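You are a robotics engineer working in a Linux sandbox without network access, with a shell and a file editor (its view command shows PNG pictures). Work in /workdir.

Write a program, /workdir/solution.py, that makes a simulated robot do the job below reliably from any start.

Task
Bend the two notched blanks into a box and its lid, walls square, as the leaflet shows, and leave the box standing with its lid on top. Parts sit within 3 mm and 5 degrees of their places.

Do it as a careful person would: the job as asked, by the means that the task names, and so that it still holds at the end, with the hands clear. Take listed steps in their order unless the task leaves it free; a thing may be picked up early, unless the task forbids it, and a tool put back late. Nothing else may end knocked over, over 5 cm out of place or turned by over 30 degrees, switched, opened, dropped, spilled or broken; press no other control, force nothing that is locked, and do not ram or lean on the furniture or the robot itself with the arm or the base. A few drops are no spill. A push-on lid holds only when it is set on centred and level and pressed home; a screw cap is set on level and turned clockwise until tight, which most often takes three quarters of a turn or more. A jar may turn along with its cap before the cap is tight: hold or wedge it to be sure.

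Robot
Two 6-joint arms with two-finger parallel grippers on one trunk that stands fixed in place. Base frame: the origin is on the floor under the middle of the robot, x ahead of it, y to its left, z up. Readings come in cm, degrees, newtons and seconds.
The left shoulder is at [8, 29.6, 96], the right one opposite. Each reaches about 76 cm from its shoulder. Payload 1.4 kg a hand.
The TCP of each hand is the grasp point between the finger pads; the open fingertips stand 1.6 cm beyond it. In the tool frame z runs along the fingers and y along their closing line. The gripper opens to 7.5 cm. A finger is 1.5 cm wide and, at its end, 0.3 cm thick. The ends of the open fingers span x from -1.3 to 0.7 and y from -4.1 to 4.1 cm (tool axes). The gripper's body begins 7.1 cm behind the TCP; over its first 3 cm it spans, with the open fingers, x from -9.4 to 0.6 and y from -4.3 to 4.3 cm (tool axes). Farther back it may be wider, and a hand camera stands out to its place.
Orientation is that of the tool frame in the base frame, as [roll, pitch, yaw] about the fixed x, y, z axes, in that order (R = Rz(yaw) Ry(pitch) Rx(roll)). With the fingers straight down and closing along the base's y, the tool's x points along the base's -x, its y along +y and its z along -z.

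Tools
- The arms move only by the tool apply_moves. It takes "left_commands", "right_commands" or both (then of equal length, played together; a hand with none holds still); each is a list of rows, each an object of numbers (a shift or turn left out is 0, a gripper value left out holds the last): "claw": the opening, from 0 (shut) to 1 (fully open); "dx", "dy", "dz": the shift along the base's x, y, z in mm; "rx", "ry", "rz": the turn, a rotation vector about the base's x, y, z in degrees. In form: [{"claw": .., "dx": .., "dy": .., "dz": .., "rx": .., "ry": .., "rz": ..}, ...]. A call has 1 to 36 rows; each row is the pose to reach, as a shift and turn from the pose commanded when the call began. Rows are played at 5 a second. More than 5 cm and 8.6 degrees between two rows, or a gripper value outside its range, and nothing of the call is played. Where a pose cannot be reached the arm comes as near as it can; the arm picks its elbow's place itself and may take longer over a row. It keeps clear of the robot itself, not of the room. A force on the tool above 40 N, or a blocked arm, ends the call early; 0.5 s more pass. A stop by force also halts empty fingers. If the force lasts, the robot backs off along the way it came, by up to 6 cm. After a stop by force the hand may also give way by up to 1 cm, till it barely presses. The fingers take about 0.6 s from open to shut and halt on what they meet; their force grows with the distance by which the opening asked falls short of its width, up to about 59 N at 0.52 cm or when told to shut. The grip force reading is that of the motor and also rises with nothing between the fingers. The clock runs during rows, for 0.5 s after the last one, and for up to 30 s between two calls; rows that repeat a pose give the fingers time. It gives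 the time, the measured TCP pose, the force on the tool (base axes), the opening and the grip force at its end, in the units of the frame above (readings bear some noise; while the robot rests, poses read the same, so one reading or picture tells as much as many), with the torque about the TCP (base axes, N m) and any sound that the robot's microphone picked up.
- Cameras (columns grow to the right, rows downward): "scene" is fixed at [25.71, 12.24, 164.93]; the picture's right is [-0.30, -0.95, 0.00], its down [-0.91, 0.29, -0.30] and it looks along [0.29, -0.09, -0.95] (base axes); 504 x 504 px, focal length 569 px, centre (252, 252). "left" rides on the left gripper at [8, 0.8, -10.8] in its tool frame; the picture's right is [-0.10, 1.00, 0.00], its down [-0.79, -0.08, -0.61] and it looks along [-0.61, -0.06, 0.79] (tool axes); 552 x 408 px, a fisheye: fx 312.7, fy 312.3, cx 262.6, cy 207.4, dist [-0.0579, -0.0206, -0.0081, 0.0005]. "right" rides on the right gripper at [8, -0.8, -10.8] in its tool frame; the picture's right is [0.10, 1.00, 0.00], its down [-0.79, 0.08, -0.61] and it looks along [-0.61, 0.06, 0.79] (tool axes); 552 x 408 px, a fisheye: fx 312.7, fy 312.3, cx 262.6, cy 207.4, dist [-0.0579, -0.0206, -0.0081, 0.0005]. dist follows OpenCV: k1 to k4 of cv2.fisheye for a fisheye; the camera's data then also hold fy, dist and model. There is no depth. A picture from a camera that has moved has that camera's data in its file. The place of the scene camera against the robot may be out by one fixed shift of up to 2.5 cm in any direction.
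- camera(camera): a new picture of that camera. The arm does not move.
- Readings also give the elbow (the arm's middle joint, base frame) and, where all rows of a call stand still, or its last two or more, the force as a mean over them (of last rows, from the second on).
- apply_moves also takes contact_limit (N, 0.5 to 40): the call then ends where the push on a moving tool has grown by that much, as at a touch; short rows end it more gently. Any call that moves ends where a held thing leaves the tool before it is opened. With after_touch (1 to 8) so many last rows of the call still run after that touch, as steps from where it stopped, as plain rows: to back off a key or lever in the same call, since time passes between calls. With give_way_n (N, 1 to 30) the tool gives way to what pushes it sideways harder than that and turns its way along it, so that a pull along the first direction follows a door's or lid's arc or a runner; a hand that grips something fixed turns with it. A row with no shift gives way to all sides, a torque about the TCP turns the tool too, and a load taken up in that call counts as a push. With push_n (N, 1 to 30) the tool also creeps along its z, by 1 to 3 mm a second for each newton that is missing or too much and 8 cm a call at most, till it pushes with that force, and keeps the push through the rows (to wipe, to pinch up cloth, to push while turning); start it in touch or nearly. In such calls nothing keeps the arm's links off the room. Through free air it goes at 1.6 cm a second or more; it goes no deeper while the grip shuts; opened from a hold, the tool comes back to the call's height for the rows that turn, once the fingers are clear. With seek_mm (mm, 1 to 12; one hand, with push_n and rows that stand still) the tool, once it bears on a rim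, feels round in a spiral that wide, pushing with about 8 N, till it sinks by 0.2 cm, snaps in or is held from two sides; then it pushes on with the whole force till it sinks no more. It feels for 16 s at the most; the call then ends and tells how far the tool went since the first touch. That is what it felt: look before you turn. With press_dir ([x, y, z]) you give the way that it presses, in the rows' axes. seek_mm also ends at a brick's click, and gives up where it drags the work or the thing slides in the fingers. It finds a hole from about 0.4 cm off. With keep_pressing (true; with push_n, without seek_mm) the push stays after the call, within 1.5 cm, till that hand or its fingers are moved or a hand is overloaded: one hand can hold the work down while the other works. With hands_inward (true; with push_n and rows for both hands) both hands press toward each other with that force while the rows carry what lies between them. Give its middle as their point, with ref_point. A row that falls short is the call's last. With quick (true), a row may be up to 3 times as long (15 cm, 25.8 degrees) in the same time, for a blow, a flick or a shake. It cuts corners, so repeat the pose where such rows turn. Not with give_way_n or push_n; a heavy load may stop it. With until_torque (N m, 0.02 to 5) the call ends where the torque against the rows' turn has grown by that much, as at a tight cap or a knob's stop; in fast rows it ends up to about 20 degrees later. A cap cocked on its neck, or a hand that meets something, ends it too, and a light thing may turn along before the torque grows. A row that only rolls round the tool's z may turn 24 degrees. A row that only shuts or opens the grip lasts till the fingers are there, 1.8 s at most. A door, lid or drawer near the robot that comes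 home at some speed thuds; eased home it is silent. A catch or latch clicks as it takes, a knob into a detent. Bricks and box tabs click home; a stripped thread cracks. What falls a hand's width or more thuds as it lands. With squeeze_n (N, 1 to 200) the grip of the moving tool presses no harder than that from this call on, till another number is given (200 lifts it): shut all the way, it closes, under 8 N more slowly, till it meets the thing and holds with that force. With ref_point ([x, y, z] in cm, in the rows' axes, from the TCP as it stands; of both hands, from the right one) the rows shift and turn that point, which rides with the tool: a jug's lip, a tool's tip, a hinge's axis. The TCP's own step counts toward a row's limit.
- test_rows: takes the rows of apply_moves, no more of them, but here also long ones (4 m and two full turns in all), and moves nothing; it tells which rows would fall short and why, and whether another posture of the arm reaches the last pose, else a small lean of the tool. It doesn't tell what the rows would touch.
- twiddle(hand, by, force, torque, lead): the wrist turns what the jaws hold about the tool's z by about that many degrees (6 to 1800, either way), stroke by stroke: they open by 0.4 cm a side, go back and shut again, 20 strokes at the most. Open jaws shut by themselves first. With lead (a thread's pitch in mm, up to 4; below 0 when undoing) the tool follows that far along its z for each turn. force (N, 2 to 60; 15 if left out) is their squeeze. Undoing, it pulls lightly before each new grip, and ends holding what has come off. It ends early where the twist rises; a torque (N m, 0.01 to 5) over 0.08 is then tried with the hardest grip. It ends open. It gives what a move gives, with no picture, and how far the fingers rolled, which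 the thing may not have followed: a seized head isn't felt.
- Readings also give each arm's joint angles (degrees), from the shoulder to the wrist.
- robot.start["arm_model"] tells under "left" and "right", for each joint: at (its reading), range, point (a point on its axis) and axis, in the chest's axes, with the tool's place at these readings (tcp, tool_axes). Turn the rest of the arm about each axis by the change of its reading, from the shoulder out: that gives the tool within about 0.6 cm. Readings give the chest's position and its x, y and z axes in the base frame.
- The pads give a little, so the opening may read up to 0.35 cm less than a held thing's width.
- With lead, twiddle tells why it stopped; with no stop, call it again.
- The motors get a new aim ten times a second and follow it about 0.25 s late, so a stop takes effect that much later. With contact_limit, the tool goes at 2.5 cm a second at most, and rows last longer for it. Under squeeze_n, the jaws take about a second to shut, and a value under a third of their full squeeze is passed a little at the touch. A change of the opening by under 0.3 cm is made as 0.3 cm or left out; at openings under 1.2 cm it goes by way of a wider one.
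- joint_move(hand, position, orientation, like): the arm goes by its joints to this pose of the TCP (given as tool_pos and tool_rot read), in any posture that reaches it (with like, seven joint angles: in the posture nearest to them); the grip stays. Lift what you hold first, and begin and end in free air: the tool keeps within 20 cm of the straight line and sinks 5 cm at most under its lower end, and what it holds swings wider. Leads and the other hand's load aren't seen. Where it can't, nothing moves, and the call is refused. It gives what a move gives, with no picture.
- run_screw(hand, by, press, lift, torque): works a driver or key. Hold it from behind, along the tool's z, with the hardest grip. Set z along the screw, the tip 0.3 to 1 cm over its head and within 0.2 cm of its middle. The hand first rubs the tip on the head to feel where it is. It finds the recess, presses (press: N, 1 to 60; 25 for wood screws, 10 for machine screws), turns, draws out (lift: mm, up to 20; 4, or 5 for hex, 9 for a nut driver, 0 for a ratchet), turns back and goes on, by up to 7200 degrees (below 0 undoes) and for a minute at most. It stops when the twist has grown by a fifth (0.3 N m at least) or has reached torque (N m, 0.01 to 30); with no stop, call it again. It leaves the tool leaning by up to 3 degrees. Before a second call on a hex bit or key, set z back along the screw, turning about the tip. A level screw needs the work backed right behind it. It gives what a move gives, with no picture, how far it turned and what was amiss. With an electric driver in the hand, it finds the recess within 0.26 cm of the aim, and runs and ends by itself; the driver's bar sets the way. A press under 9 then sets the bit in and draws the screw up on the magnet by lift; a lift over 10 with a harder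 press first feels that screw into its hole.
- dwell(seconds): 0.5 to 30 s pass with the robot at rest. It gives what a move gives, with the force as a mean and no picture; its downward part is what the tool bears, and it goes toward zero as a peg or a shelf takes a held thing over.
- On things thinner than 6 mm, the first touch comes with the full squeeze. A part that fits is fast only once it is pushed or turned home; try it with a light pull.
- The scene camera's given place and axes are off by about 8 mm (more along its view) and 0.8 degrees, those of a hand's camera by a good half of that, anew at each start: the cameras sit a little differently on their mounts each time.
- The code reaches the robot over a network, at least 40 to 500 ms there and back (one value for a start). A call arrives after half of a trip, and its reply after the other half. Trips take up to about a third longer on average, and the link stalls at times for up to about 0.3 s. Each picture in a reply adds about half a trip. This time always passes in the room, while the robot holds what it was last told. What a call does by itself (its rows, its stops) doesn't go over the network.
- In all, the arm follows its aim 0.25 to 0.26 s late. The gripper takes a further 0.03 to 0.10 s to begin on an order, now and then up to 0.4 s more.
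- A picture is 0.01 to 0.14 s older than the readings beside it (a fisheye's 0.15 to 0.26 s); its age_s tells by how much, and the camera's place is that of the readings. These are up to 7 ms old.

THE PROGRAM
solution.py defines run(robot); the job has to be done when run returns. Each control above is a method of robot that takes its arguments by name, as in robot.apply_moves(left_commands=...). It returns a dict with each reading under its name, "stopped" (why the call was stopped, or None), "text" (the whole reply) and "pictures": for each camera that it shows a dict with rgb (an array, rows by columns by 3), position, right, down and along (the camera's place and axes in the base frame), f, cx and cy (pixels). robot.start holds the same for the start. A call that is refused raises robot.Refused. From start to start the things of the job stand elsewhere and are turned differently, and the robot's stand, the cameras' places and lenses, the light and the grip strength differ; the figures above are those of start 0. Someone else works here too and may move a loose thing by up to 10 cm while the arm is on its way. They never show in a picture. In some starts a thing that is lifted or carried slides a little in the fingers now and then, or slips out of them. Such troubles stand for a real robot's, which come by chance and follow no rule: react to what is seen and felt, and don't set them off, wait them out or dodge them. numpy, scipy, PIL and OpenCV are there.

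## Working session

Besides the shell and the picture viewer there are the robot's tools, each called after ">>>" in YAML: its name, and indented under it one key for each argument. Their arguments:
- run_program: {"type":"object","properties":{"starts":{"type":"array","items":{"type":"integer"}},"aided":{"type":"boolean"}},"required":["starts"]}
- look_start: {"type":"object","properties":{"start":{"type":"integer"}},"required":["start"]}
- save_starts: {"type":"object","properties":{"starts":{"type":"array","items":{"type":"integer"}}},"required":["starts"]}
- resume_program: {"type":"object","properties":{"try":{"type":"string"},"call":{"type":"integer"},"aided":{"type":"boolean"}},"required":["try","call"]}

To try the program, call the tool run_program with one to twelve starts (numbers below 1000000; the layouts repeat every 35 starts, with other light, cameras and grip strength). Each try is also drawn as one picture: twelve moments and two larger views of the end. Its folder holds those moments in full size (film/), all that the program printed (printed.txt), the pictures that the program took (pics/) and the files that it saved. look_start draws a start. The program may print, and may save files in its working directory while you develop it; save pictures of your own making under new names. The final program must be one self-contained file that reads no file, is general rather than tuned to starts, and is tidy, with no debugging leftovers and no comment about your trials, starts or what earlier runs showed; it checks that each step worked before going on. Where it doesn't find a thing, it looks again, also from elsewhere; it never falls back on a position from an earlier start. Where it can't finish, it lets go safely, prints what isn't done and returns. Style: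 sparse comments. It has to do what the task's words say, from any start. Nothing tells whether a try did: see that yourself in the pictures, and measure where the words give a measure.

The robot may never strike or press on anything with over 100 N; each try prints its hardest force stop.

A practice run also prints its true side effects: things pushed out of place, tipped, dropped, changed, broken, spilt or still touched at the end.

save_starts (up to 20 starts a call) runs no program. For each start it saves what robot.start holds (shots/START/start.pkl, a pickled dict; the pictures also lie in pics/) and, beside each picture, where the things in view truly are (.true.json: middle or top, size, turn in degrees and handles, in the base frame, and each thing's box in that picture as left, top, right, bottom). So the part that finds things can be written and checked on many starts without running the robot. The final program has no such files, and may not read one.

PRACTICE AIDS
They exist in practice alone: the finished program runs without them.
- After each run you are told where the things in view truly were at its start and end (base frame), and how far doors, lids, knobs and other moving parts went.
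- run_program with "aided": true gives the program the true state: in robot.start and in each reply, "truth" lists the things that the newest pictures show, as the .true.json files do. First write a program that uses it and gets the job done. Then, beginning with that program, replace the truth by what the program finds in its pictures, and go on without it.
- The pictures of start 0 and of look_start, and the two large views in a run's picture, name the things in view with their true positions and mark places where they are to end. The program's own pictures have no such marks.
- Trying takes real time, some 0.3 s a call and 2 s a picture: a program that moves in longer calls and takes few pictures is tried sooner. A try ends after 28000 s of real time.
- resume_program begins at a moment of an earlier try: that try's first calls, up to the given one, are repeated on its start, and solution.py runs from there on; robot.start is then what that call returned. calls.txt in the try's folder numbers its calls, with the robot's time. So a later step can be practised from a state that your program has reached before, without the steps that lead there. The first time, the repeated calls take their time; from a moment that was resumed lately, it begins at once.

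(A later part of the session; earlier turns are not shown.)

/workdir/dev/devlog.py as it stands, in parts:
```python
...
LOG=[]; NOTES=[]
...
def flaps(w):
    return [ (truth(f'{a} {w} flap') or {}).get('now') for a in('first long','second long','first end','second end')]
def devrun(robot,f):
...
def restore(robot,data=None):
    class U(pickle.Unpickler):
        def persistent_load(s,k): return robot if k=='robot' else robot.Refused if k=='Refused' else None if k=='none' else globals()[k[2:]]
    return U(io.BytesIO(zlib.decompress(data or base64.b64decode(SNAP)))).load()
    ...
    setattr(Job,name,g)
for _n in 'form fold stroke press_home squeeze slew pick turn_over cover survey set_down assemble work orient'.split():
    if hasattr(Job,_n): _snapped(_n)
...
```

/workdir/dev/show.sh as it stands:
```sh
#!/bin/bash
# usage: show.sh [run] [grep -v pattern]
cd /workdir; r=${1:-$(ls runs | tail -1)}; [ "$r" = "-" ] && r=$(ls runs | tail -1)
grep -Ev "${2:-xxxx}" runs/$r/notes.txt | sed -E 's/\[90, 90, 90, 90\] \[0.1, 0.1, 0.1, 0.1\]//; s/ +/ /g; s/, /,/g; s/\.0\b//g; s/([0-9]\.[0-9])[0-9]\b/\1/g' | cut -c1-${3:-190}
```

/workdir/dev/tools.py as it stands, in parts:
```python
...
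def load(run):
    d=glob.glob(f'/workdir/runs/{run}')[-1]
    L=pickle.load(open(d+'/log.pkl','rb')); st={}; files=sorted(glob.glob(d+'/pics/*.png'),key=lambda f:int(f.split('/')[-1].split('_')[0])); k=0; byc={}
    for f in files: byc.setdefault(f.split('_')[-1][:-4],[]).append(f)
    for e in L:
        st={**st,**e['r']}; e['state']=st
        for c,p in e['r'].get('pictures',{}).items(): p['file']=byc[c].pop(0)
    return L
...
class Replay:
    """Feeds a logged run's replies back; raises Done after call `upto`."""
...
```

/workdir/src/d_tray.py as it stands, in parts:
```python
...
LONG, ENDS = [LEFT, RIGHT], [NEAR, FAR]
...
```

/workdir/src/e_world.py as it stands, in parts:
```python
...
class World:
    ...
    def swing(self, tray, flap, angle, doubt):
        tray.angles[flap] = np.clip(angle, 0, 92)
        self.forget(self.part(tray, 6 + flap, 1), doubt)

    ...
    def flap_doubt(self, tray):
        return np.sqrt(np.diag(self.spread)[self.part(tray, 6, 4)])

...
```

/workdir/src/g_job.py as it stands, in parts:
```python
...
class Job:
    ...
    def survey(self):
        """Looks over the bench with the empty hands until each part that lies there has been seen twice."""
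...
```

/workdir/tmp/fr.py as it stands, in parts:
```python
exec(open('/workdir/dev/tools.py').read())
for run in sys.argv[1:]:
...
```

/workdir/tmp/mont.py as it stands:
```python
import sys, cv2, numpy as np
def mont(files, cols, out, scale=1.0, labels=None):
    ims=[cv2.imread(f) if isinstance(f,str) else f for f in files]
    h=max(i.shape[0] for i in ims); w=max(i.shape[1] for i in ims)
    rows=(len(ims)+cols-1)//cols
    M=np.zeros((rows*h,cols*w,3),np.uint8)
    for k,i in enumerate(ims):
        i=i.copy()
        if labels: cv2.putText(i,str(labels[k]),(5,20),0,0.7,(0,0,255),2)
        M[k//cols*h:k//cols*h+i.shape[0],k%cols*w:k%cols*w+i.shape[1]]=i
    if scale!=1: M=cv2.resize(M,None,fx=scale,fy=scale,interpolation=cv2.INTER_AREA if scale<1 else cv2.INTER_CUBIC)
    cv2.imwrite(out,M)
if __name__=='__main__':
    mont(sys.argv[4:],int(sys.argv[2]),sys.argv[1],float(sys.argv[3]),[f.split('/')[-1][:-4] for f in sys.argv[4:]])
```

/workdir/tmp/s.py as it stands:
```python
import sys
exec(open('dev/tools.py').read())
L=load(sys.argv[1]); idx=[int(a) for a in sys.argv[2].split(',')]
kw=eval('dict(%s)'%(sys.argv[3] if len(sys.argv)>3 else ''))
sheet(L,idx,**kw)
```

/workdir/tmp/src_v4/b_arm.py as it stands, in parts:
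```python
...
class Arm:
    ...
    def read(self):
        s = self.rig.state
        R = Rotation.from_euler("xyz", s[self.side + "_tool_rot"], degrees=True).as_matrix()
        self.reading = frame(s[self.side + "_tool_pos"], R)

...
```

```bash
cd /workdir; dev/show.sh 044_start12 "  see|cheapest|mount|baulk| at |slewed" 175 | sed -n '22,75p'
```

```text
[175] plan lid [6.3 5. 2.7] 1 [-18.9,-13.4,14,0.1,1.7,0] N 26/30 m 30 3 [-4.9,6.4,-14.7,0.7,1.8,0] N 27/27 m 30
[224] bent True [0 65.8 0 66.2] [45.2 -4 79] -9 180 [45.2 -4.1 77.5] [-0. 61. -0. 63.] [-0. -0.4] [0.0 0. ]
[238] bear False 1.7 -1.9 [64.9 65.7] [-0.1 0.0 3.9] [0 65.8 0 66.2] [45.2 -4.1 79] -9 180 [45.2 -4.1 77.5]
[247] bear True 1.1 -1.4 [64.9 65.7] [ 0.1 -0.4 7.8] [0 65.8 0 66.2] [45.2 -4.1 79] -9 180 [45.2 -4.1 77.5]
[248] bear+ [-1.9 -1.9 16.5] [0 65.8 0 66.2] [45.2 -4.1 79] -9 180 [45.2 -4.1 77.5]
[249] squeezed 590 49.8 [-1.2 -1.0 15.7] [0 88 0 89.1] [45.2 -4.1 79] -9 180 [45.2 -4.1 77.5]
[252] slew right lid -4.5 89.8 -3.0 2.3
[259] grasp 596 22.1 [0.3 0.2 0.0] [0 88.1 0 89.2] [45.3 -4.1 79.1] -9 180 [45.2 -4.1 77.5]
[273] slewn [47.5 -9.0 78.6] 69.4 [0 88.7 0 89.6] [47.4 -8.7 79] 70 180 [47.4 -8.9 77.5]
[273] plan lid [6.1 3.6 2.8] 0 [-9.8,-10.2,4.4,0.3,1.6,1.6] N 12/12 m 18 2 [-14.3,-14.8,-103.8,0.3,1.7,1.6] N 11/13 m 30
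[320] home [16,16] [7.7,2.8] [92.9 88.7 64.7 89.5] [47.2 -9.5 82.1] 70 155 [47.4 -8.9 77.5]
[321] home [16,16] [4.6,0.9] [92.9 88.7 64.7 89.5] [47.2 -9.5 82.1] 70 155 [47.4 -8.9 77.5]
[322] home [16,16] [2.4,-0.3] [92.9 88.7 64.7 89.5] [47.2 -9.5 82.1] 70 155 [47.4 -8.9 77.5]
[323] home [16,16] [-0.2,-0.7] [92.9 88.7 64.7 89.5] [47.2 -9.5 82.1] 70 155 [47.4 -8.9 77.5]
[326] bent True [92.9 88.7 64.7 89.5] [47.4 -8.9 79.1] 70 180 [47.4 -8.9 77.5] [91. 88. 91. 90.] [-0.6 -0.8] [0.2 0.1]
[336] formed lid [91.3 87.6 89.3 90.6] [92.9 88.7 64.7 89.5] [47.4 -8.9 79.1] 70 180 [47.4 -8.9 77.5]
[336] slew right lid 3.0 -79.4 3.0 1.5
[345] grasp 594 25.2 [-0.8 -0.0 0.2] [92.9 88.7 64.7 89.7] [47.4 -8.9 79.2] 70 179 [47.4 -8.9 77.5]
[355] slewn [45.5 -5.4 78.6] -5.2 [92.9 89.1 64.7 90.7] [45.4 -5.1 79.1] -5 180 [45.3 -5.1 77.5]
[355] lid on? -5.0 0.1 [92.9 89.1 64.7 90.7] [45.4 -5.1 79.1] -5 180 [45.3 -5.1 77.5]
[364] grasp 542 21.0 [0.4 0.8 1.2] [90.3 91.2 90.9 90.5] [44.2 9.3 80.5] 18 179 [44.2 9.4 78.2]
[365] lift 0.3 [-0.2 0.1 0.0 -0.0 -0.0 0.2] [ 1. 0.7 -3.0] ] [44.2 9.4 80.7] 18 179 [44.2 9.4 78.2]
[366] lift 0.9 [-0.0 -0. 0.1 -0.0 0.0 0.4] [ 3.9 2.5 -5.9] ] [44.2 9.3 80.9] 18 179 [44.2 9.4 78.2]
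[367] lift 1.5 [-0.1 0.1 0.1 -0.1 -0.0 1.4] [ 2.1 1.5 -5.7] ] [44.2 9.4 82] 18 179 [44.2 9.4 78.2]
[368] lift 2.1 [-0.3 0.2 0.0 -0.0 -0.0 1.9] [-0.3 -0.4 -5.2] ] [44.2 9.4 82.5] 18 179 [44.2 9.4 78.2]
[369] lift 2.7 [-0.1 -0.0 0.0 -0. -0.1 2.4] [ 1.7 1.3 -5.2] ] [44.2 9.4 83] 18 179 [44.2 9.4 78.2]
[370] lift 3.3 [ 0.0 -0.1 0.0 -0.0 -0.0 3.1] [-1.0 -0.9 -5.0] ] [44.2 9.3 83.6] 18 179 [44.2 9.4 78.2]
[371] lift 3.9 [ 1.3 -1.2 0.1 0.4 0.4 4.4] [ 0.5 0.9 -1.9] ] [44.6 9.8 84.9] 18 177 [44.2 9.4 78.2]
[372] lift 4.5 [ 1.0 -1.0 -0.1 0.3 0.3 4.8 ] [ 1.9 0.9 -1.3] ] [44.5 9.6 85.2] 18 178 [44.2 9.4 78.2]
[373] lift 5.1 [ 0.6 -0.7 -0.0 0.2 0.0 5.2] [-0.3 -0.2 -1.6] ] [44.3 9.5 85.7] 18 178 [44.2 9.4 78.2]
[374] lift 5.7 [ 0.6 -0.7 0.0 0.2 0.1 5.7] [-0.0 -0.2 -1.4 ] ] [44.4 9.5 86.2] 18 178 [44.2 9.4 78.2]
[375] picked 2.0 1.6 [ 0. -0.2 -1.4 ] [90.3 91.2 90.8 90.3] [44.4 9.5 86.2] 18 178 [44.2 9.4 78.2]
[375] turn right [ 32.2 -10.6 86.6] [40. 20. 75.6] -165.0
[376] STOPPED stopped in row 6 (right hand): the held thing left the tool; the commanded pose is now the measured one
[423] TROUBLE the box slipped in the right hand [90.4 91.2 90.8 90.5] [45.7 1.8 77.6] 11 35 [44.2 9.4 78.2] | [92.8 89.1 64.8 90.7] [45.4 -5.2 79.1] -5 180 [45.3 -5.1 77.5]
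[445] box [45.5 3.4 80.2] 9.6 [89. 90. 90. 90.]
[445] lid [45.3 -5.4 78.8] -4.6 [91. 88. 88. 88.]
[445] lid on? -5.0 0.2 [92.8 89.1 64.8 90.7] [45.4 -5.2 79.1] -5 180 [45.3 -5.1 77.5]
[445] TROUBLE no clear way to reach the box [90.4 91.2 90.8 90.5] [45.7 1.8 77.6] 11 35 [44.2 9.4 78.2] | [92.8 89.1 64.8 90.7] [45.4 -5.2 79.1] -5 180 [45.3 -5.1 77.5]
[455] box [45.5 3.4 80.2] 10.0 [89. 91. 90. 90.]
[455] lid [45.3 -5.5 78.8] -4.5 [91. 88. 88. 88.]
[455] lid on? -5.0 0.2 [92.8 89.1 64.8 90.7] [45.4 -5.2 79.1] -5 180 [45.3 -5.1 77.5]
[455] TROUBLE no clear way to reach the box [90.4 91.2 90.8 90.5] [45.7 1.8 77.6] 11 35 [44.2 9.4 78.2] | [92.8 89.1 64.8 90.7] [45.4 -5.2 79.1] -5 180 [45.3 -5.1 77.5]
[465] box [45.5 3.4 80.3] 10.1 [89. 91. 90. 90.]
[465] lid [45.3 -5.5 78.8] -4.5 [91. 88. 87. 88.]
[465] lid on? -5.0 0.2 [92.8 89.1 64.8 90.7] [45.4 -5.2 79.1] -5 180 [45.3 -5.1 77.5]
[465] TROUBLE no clear way to reach the box [90.4 91.2 90.8 90.5] [45.7 1.8 77.6] 11 35 [44.2 9.4 78.2] | [92.8 89.1 64.8 90.7] [45.4 -5.2 79.1] -5 180 [45.3 -5.1 77.5]
[475] box [45.5 3.4 80.3] 9.8 [89. 91. 90. 90.]
[475] lid [45.4 -5.5 78.8] -5.5 [91. 88. 87. 88.]
[475] lid on? -5.0 0.2 [92.8 89.1 64.8 90.7] [45.4 -5.2 79.1] -5 180 [45.3 -5.1 77.5]
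[475] TROUBLE no clear way to reach the box [90.4 91.2 90.8 90.5] [45.7 1.8 77.6] 11 35 [44.2 9.4 78.2] | [92.8 89.1 64.8 90.7] [45.4 -5.2 79.1] -5 180 [45.3 -5.1 77.5]
[485] box [45.4 3.4 80.3] 10.2 [89. 91. 90. 90.]
[485] lid [45.3 -5.4 78.8] -4.8 [91. 88. 87. 88.]
[485] lid on? -5.0 0.2 [92.8 89.1 64.8 90.7] [45.4 -5.2 79.1] -5 180 [45.3 -5.1 77.5]
```

View /workdir/runs/044_start12/film.png

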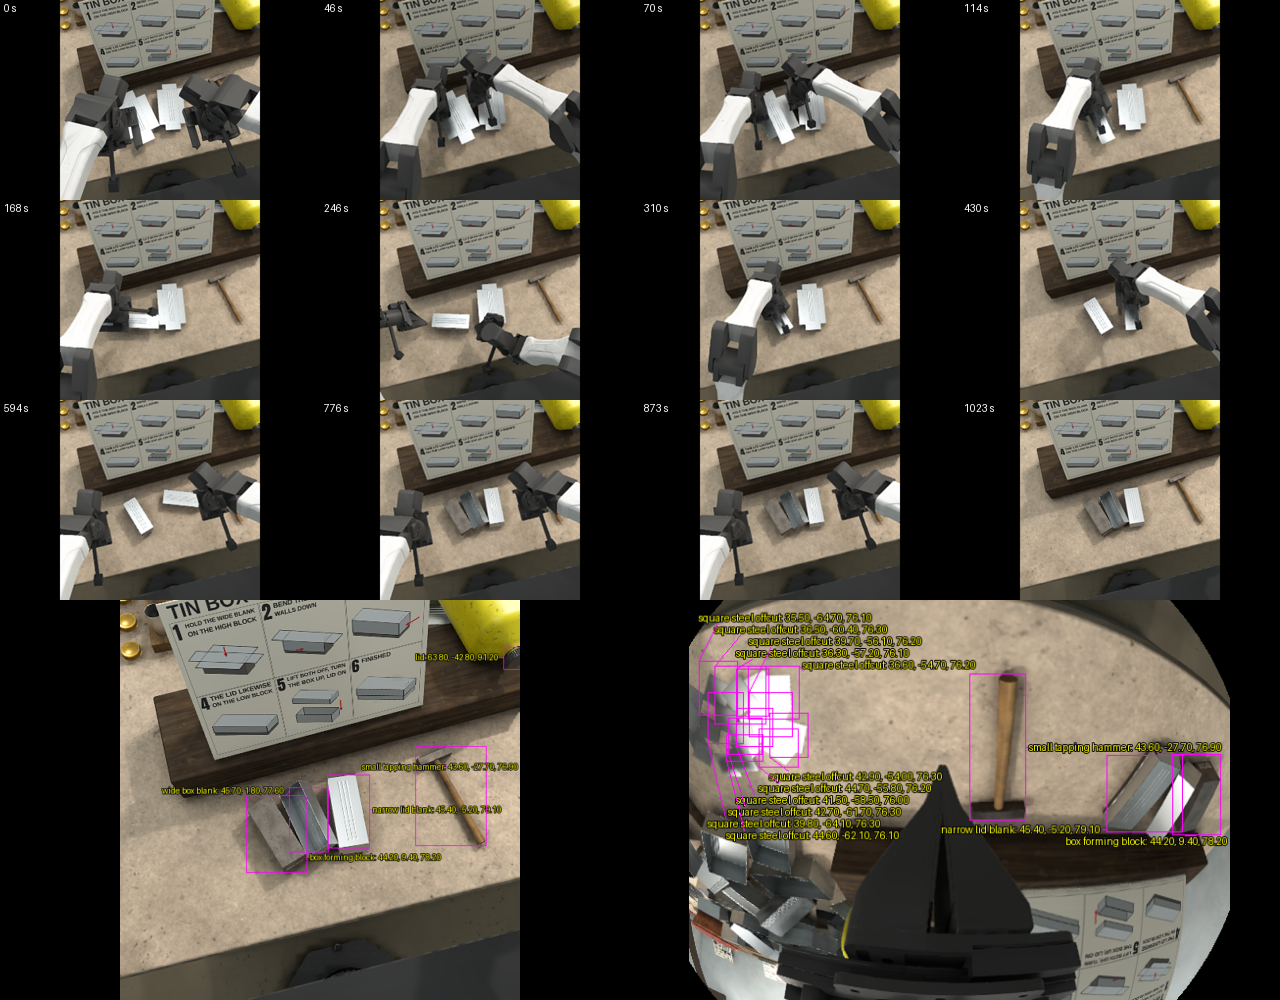

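```bash
cd /workdir; awk -F'[][]' '$2>=300 && $2<=336' runs/044_start12/notes.txt | sed -E 's/ +/ /g; s/\[47.4 -8.9 77.5\]//; s/, /,/g' | cut -c1-150; python3 tmp/s.py 044_start12 315,316,318,319,335,336 "k=1,cols=3"
```

```text
[300] see l lid 75 94 chi 2 [-0.5,-0.8,-0.3,-0.1,-0.0,-0.1] [29,87,32,90]
[301] see r lid 97 233 chi 1 [-0.1,0.1,-0.0,-0.1,-0.0,-0.0] [29,87,38,90]
[301] l at 21.58 r 1.73 hold 0.56 [ 0.1 -0.1] F [ 3. 1. 11.] | [29. 87. 38. 90.]
[301] r at 35.01 r 1.43 hold 0.84 [-0.1 0.1] F [ 1. 0. 14.] | [28.3 88.7 38.4 89.5] [47.4 -8.8 79.0] 71.0 180 
[303] see l lid 94 116 chi 1 [0.3,0.5,0.2,-0.0,-0.2,0.0] [46,87,37,90]
[304] see r lid 97 234 chi 0 [0.1,0.1,-0.0,-0.0,0.0,0.0] [46,87,41,90]
[304] l at 44.89 r 2.06 hold 0.33 [0.4 0.7] F [ 0. -0. 10.] | [46. 87. 41. 90.]
[304] r at 39.44 r 1.44 hold 0.85 [-0.1 0.1] F [ 0. 0. 13.] | [48.3 88.7 40.8 89.5] [47.4 -8.9 79.0] 71.0 180 
[306] see l lid 83 103 chi 9 [-0.1,-0.1,-0.0,0.0,-0.1,-0.0] [70,87,48,90]
[307] see r lid 95 231 chi 2 [0.2,0.4,0.3,-0.2,-0.1,-0.1] [70,87,52,90]
[307] l at 45.42 r 1.34 hold 1.02 [-0.3 0.1] F [ 1. -1. 13.] | [70. 87. 52. 90.]
[307] r at 52.23 r 1.46 hold 0.86 [-0.1 0. ] F [-1. 1. 13.] | [50.6 88.7 50.9 89.5] [47.4 -8.9 79.0] 70.0 180 
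[309] see l lid 99 122 chi 9 [-0.7,-1.2,-0.3,0.0,-0.0,-0.0] [71,87,51,90]
[310] see r lid 95 233 chi 0 [-0.0,0.1,-0.2,0.0,-0.0,0.0] [71,87,52,90]
[310] l at 44.86 r 1.23 hold 1.12 [-0.4 -0.3] F [ 2. 0. 13.] | [71. 87. 52. 90.]
[310] r at 52.89 r 1.46 hold 0.87 [-0.1 -0. ] F [-0. 0. 11.] | [52.8 88.7 51.3 89.5] [47.4 -8.9 79.0] 70.0 180 
[312] see l lid 100 118 chi 1 [0.3,0.7,0.4,0.0,-0.0,0.1] [69,87,54,90]
[313] see r lid 99 227 chi 0 [-0.2,-0.2,0.1,-0.0,0.0,-0.0] [69,88,52,90]
[313] l at 69.69 r 2.19 hold 0.49 [0.5 0.5] F [ 2. -1. 9.] | [69. 88. 52. 90.]
[313] r at 52.35 r 1.45 hold 0.87 [-0.1 0. ] F [ 0. 1. 13.] | [70.7 88.7 51.4 89.5] [47.4 -8.9 79.0] 71.0 180 
[315] see l lid 76 94 chi 4 [0.3,-0.5,-0.6,0.0,0.1,0.4] [72,87,61,90]
[316] see r lid 100 220 chi 7 [1.4,-0.9,-0.4,-0.1,-0.1,0.3] [72,88,58,90]
[316] l at 81.02 r 1.99 hold 0.94 [0.3 0.5] F [1. 5. 9.] | [72. 88. 58. 90.]
[316] r at 63.17 r 1.56 hold 0.79 [ 0. -0.1] F [-0. 1. 13.] | [83.4 88.7 58.1 89.5] [47.4 -8.9 79.4] 70.0 177 
[318] see l lid 64 83 chi 7 [-0.3,-1.4,-0.1,0.0,-0.0,0.3] [77,88,73,90]
[319] see r lid 100 225 chi 20 [2.4,-1.0,-0.3,-0.1,-0.1,0.4] [77,88,66,90]
[319] l at 89.37 r 1.57 hold 0.97 [-0.1 0.5] F [0. 1. 9.] | [77. 88. 66. 90.]
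[319] r at 77.67 r 1.01 hold 1.37 [-0.5 -0.8] F [-3. 0. 17.] | [91.4 88.7 65.0 89.5] [47.4 -8.9 79.7] 70.0 175 
[320] home [16,16] [7.7,2.8] [92.9 88.7 64.7 89.5] [47.2 -9.5 82.1] 70.0 155 
[321] home [16,16] [4.6,0.9] [92.9 88.7 64.7 89.5] [47.2 -9.5 82.1] 70.0 155 
[322] home [16,16] [2.4,-0.3] [92.9 88.7 64.7 89.5] [47.2 -9.5 82.1] 70.0 155 
[323] home [16,16] [-0.2,-0.7] [92.9 88.7 64.7 89.5] [47.2 -9.5 82.1] 70.0 155 
[324] see l lid 80 82 chi 17 [0.2,-0.0,0.8,-0.4,-0.9,-0.3] [92,88,92,90]
[325] see r lid 46 114 chi 7 [-0.5,-0.8,-1.4,0.0,0.1,0.0] [87,88,88,90]
[325] l at 76.02 r 0.70 hold -1.00 [-1. -1.] F [ 4. 3. 16.] | [92. 88. 92. 90.]
[325] r at 101.99 r 1.30 hold 1.56 [-0.3 -0.6] F [-7. -2. 16.] | [92.9 88.7 64.7 89.5] [47.2 -9.5 82.1] 70.0 155 
[326] bent True [92.9 88.7 64.7 89.5] [47.4 -8.9 79.1] 70.0 180  [91. 88. 91. 90.] [-0.69 -0.85] [0.27 0.15]
[332] see l box 84 258 chi 1 [0.2,0.2,0.2,0.2,0.1,-0.0] [89,90,90,92]
[332] see r box 89 280 chi 2 [-0.0,0.1,-0.2,0.2,0.2,-0.0] [89,91,89,91]
[332] see r lid 99 213 chi 1 [0.1,0.0,0.6,0.4,0.3,-0.1] [90,88,91,90]
[332] see l lid 87 251 chi 2 [-0.1,-0.0,-0.3,-0.0,0.1,-0.0] [91,88,91,90]
[336] see l box 89 199 chi 2 [-0.0,0.3,-0.1,-0.1,-0.1,-0.0] [89,91,89,91]
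[336] see r box 81 261 chi 2 [0.2,0.2,-0.1,-0.1,0.1,0.1] [89,91,89,91]
[336] see r lid 87 211 chi 2 [-0.0,-0.1,0.2,0.1,0.0,-0.0] [91,88,89,90]
[336] see l lid 93 268 chi 4 [-0.0,0.0,-0.5,-0.1,-0.0,-0.0] [91,88,89,91]
[336] formed lid [91.3 87.6 89.3 90.6] [92.9 88.7 64.7 89.5] [47.4 -8.9 79.1] 70.0 180 
[336] cheapest turn the block of the lid 1.64
[336] slew right lid 3.00 -79.41 3.00 1.58
```

View /workdir/tmp/m.png

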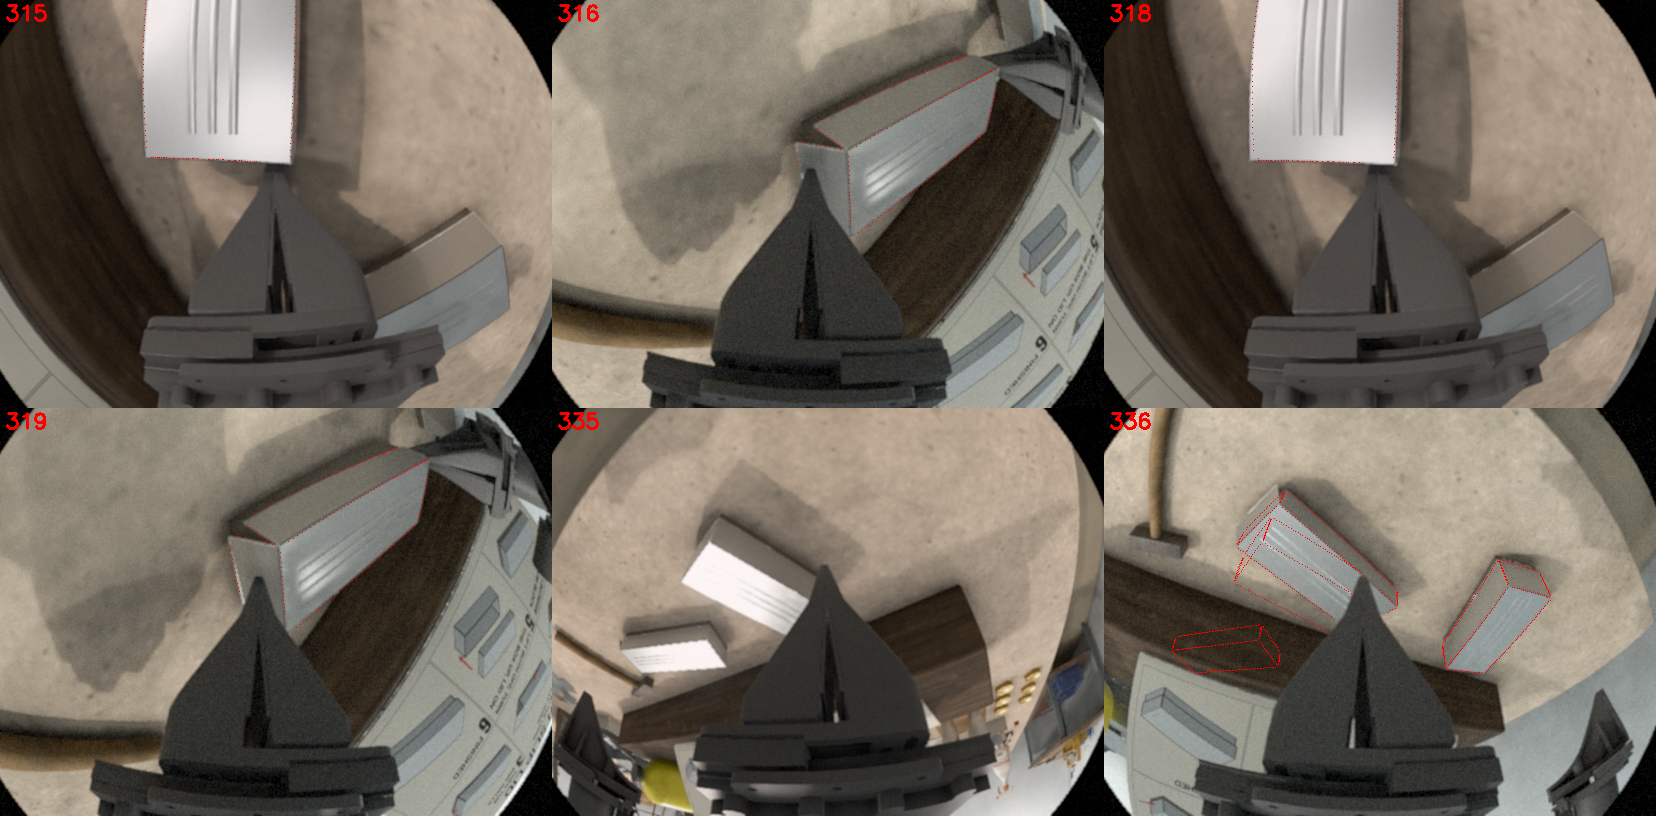

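```bash
cd /workdir; cat > tmp/v1.py <<'E'
import sys
exec(open('/workdir/dev/tools.py').read())
exec(open('/workdir/dev/devlog.py').read())
def at(run,call,name,L=None):
    S=pickle.load(open(f'/workdir/runs/{run}/snaps.pkl','rb')); R=Replay(L or run); R.i=call
    LOG[:]=[dict(r={})]; NOTES.clear()
    job,args=restore(R,S[call,name]); return job,args,R
def truth_after(L,i,tray):
    w=tray.name; out=[None]*4
    for e in L[i:]:
        T={t['name']:t for t in e['r'].get('truth',[])}
        for k,a in enumerate(('first end','second long','second end','first long')):
            if out[k] is None: out[k]=T.get(f'{a} {w} flap',{}).get('now')
    return out
if __name__=='__main__':
  for run in sys.argv[1:]:
    L=load(run); S=list(pickle.load(open(f'/workdir/runs/{run}/snaps.pkl','rb')))
    for (c0,n0),(c,n) in zip(S,S[1:]):
        if n0=='press_home' and n=='survey':
            out=[]
            for sig in (2.5,12):
                job,_,R=at(run,c,n,L); tray=job.lid if job.box.formed else job.box
                for f in ENDS: job.world.swing(tray,f,88,sig)
                try: job.survey()
                except BaseException as e: out.append(repr(e)[:30])
                out.append((tray.angles[[0,2]].round().tolist(),job.world.flap_doubt(tray)[[0,2]].round(1).tolist()))
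            print(run,c,tray.name,*out,truth_after(L,c,tray)[::2])
E
python3 tmp/v1.py 044_start12 044_start5 044_start4 037_start8 037_start9 > tmp/o1 2>&1 & python3 tmp/v1.py 044_start10 044_start17 044_start18 037_start3 037_start6 > tmp/o2 2>&1; wait; cat tmp/o1 tmp/o2
```

```text
044_start12 146 box ([88.0, 89.0], [0.8, 0.7]) ([88.0, 89.0], [0.8, 0.7]) [90.3, 90.9]
044_start12 328 lid ([90.0, 73.0], [1.0, 0.9]) ([91.0, 62.0], [1.0, 0.8]) [92.9, 64.7]
044_start5 145 box ([90.0, 89.0], [0.5, 0.4]) ([90.0, 90.0], [0.5, 0.4]) [91.0, 90.2]
044_start5 572 lid ([90.0, 91.0], [1.2, 1.0]) ([91.0, 92.0], [1.4, 1.1]) [89.5, 89.9]
044_start4 182 box ([90.0, 89.0], [0.8, 0.7]) ([91.0, 90.0], [0.8, 0.7]) [91.0, 90.5]
044_start4 397 lid ([89.0, 89.0], [1.0, 0.9]) ([90.0, 89.0], [1.1, 1.0]) [90.2, 92.4]
037_start8 154 box ([89.0, 90.0], [0.5, 0.5]) ([89.0, 90.0], [0.5, 0.4]) [90.3, 90.9]
037_start8 438 lid ([91.0, 90.0], [1.0, 0.8]) ([67.0, 90.0], [1.0, 0.8]) [91.8, 90.3]
037_start9 141 box ([90.0, 90.0], [1.4, 0.6]) ([91.0, 90.0], [1.8, 0.6]) [90.8, 90.5]
037_start9 314 lid ([89.0, 87.0], [1.2, 0.8]) ([89.0, 87.0], [1.3, 0.9]) [92.9, 89.8]
044_start10 143 box ([90.0, 89.0], [0.9, 0.6]) ([88.0, 55.0], [1.6, 0.7]) [91.4, 90.1]
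044_start10 298 lid ([88.0, 90.0], [1.4, 0.9]) ([88.0, 91.0], [1.7, 0.9]) [92.1, 90.4]
044_start17 147 box ([89.0, 88.0], [0.4, 0.5]) ([89.0, 88.0], [0.4, 0.5]) [90.6, 91.0]
044_start17 400 lid ([88.0, 89.0], [2.5, 1.6]) ([88.0, 90.0], [12.0, 2.0]) [91.8, 90.6]
044_start18 136 box ([89.0, 91.0], [0.6, 0.5]) ([89.0, 91.0], [0.6, 0.7]) [90.6, 90.9]
044_start18 321 lid ([81.0, 90.0], [0.9, 1.0]) ([79.0, 90.0], [0.8, 1.1]) [74.9, 93.0]
044_start18 355 lid ([90.0, 91.0], [1.1, 1.0]) ([86.0, 92.0], [1.0, 1.0]) [89.6, 93.1]
037_start3 155 box ([89.0, 91.0], [0.6, 0.8]) ([89.0, 92.0], [0.6, 0.8]) [90.4, 90.8]
037_start3 369 lid ([88.0, 91.0], [0.7, 0.8]) ([88.0, 92.0], [0.8, 0.8]) [90.5, 92.1]
037_start6 148 box ([90.0, 88.0], [0.5, 0.4]) ([45.0, 88.0], [0.6, 0.4]) [90.5, 91.0]
037_start6 328 lid ([89.0, 90.0], [1.5, 0.9]) ([90.0, 90.0], [1.5, 1.0]) [92.2, 90.3]
```

```bash
cd /workdir; for r in 5 4 10 17 18; do echo == $r; dev/show.sh 044_start$r "  see|cheapest|mount|baulk| at |slew|lift|entry|over|  home|^\S+ (box|lid) |grasp|bear\+|set down|landed" 140 | sed -E 's/ \[[0-9. -]+ 7[78].[25]\]//'; done | grep -E "==|False|TROUBLE|STOP|picked|squeezed|!!|travel" | cut -c1-130
```

```text
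== 5
[72] squeezed 537 58.5 [ 0.9 0.0 16.2] 
[235] squeezed 589 57.3 [-0.2 0.5 15.8] [0 89.7 0 88.5] [50.3 -7.3 79] 10 180
[293] bent False [1 90.1 17.4 88.8] [51.1 -11.6 79.1] 85 180 [ 4. 89. 20. 90.] [0. 0.] [0. 0.]
[346] bent False [1.8 90.1 24.4 88.8] [51.1 -11.6 79.1] 85 180 [ 4. 89. 30. 90.] [-0.1 0.0] [0. 0.4]
[396] bent False [2.4 90.1 36.4 88.8] [51.1 -11.5 79.1] 85 180 [ 4. 89. 34. 90.] [0. 0.] [-0. 0.0]
[444] bent False [3.2 90.1 38.2 88.8] [51.1 -11.4 79.1] 85 180 [ 5. 89. 35. 90.] [0. 0.0] [-0. 0.0]
[493] bent False [4 90.1 39 88.8] [51.1 -11.3 79.1] 85 180 [ 1. 89. 39. 90.] [0. 0.] [0. 0.]
[503] TROUBLE the walls of the lid did not bend [91 90.6 90.2 91] [47.4 8.4 80.6] -11 179 | [4 90.1 39 88.8] [51.1 -11.3 79.
[614] picked 1.9 1.2 [-0.0 -0.5 -1.7] [91 90.6 90.2 90.9] [47.5 8.4 86.2] -11 178
[671] picked 1.5 1.5 [ 0.6 -1.0 -0.4] [89.5 90.3 89.9 89.3] [50.1 -7.3 85.2] 11 179
== 4
[49] bent False [-0. 45. -0. 30.] [0. 0.] [0.3 0.2]
[109] squeezed 532 58.5 [ 1.5 -0.0 6.3 ] 
[270] TROUBLE lost sight of the lid [90.8 88.9 90.4 92.8] [51 15.9 80.5] 13 179 | [0 74.6 0 46.6] [48.3 0.5 79.4] 2 154 [48.9
[294] squeezed 604 59.1 [-3.8 4.1 17.9] [0 74.6 0 45.1] [48.5 0.4 80.7] 2 122
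[321] squeezed 589 57.7 [-0.1 0.3 15.9] [0 87.8 0 89.2] [48.8 2.1 79] 2 180
[445] picked 2.0 0.1 [ 0.2 0.3 -1.6] [90.8 88.9 90.3 92.5] [51.3 15.8 86.1] 13 179
[493] picked 1.7 0.6 [ 0.6 0.6 -1.0] [90 89 92.1 90.9] [48.5 1.3 83] 9 178
== 10
[79] squeezed 538 54.9 [-1.8 -1.2 15.2] [0 90.8 0 90] [52.7 2.2 80.4] 23 180
[226] squeezed 587 55.9 [ 2.7 0.5 17.1] [0 88 0 89.7] [44.8 -13.7 79] 0 180
[343] picked 2.1 1.6 [ 2.2 1.5 -1.1] 
[354] TROUBLE lost sight of the box | 
[409] picked 1.7 1.0 [ 0.5 0.3 -1.8] [91.9 89.4 90.2 90.6] [44.8 -13.7 83.2] -5 179
== 17
[75] squeezed 538 51.3 [ 0.8 -0.3 16.7] [0 89.9 0 91.6] [36 8.7 80.4] -23 180
[238] bent False [0 52 0 57.7] [31.3 -12.4 79] -39 180 [ 0. 42. -0. 55.] [ 0.8 -0.6] [-0.0 0.0]
[295] squeezed 573 51.9 [-0.7 -1.0 6.6] [0 85.5 0 97.8] [31.3 -12.4 79.3] -39 175
[336] bent False [0.1 85.1 0 96.9] [32.6 -11 79.3] -75 176 [ 0. 90. 0. 92.] [-0.3 0.3] [ 0.1 -0.1]
[422] bear False 1.7 -2.2 [86.4 91.9] [0.1 0.0 0.9] [91.8 85.1 90.6 94.6] [32.6 -11 79.2] -75 178
[431] bear False 1.1 -2.0 [86.4 91.9] [-0.3 -0.1 1.0] [91.8 85.1 90.6 94.6] [32.6 -11 79.2] -75 178
[440] bear False 0.7 -1.8 [86.4 91.9] [-0.6 -0.2 1.2] [91.7 85.1 90.6 94.6] [32.6 -11 79.2] -75 178
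[442] squeezed 585 52.2 [-1.3 -1.2 1.8] [91.7 88.2 90.6 94.6] [32.6 -11 79.2] -76 178
[481] picked 1.9 1.0 [ 0.8 2.6 -1.1] [90.3 90.1 90.8 91.5] [36 8 86.3] -30 179
[532] picked 0.9 4.8 [ 0.2 -0.5 -1.3] [91.5 88.2 90.5 94.2] [32.1 -11.9 82.9] -45 176
== 18
[71] squeezed 539 56.5 [-0.5 0.1 18.1] [0 89.7 0 91.4] [41.4 14.5 80.4] -21 180
[229] squeezed 587 55.7 [-2.5 -1.8 14.6] [0 89.7 0 89.4] [47.7 -0.8 79] -19 180
[319] bent False [74.9 90 93 89.7] [45 -5.4 79.1] -74 180 [73. 90. 88. 89.] [ 0.7 -0.4] [-0.1 0.0]
[404] picked 1.8 2.3 [ 0.1 -0.3 -1.6] [90.4 90.1 90.7 91.3] [41.7 16.1 86.1] -28 177
[451] picked 1.7 0.8 [-0.7 -0.3 -1.2] [89.4 90.4 92.7 90.2] [47.3 -1.7 83] -24 179
```

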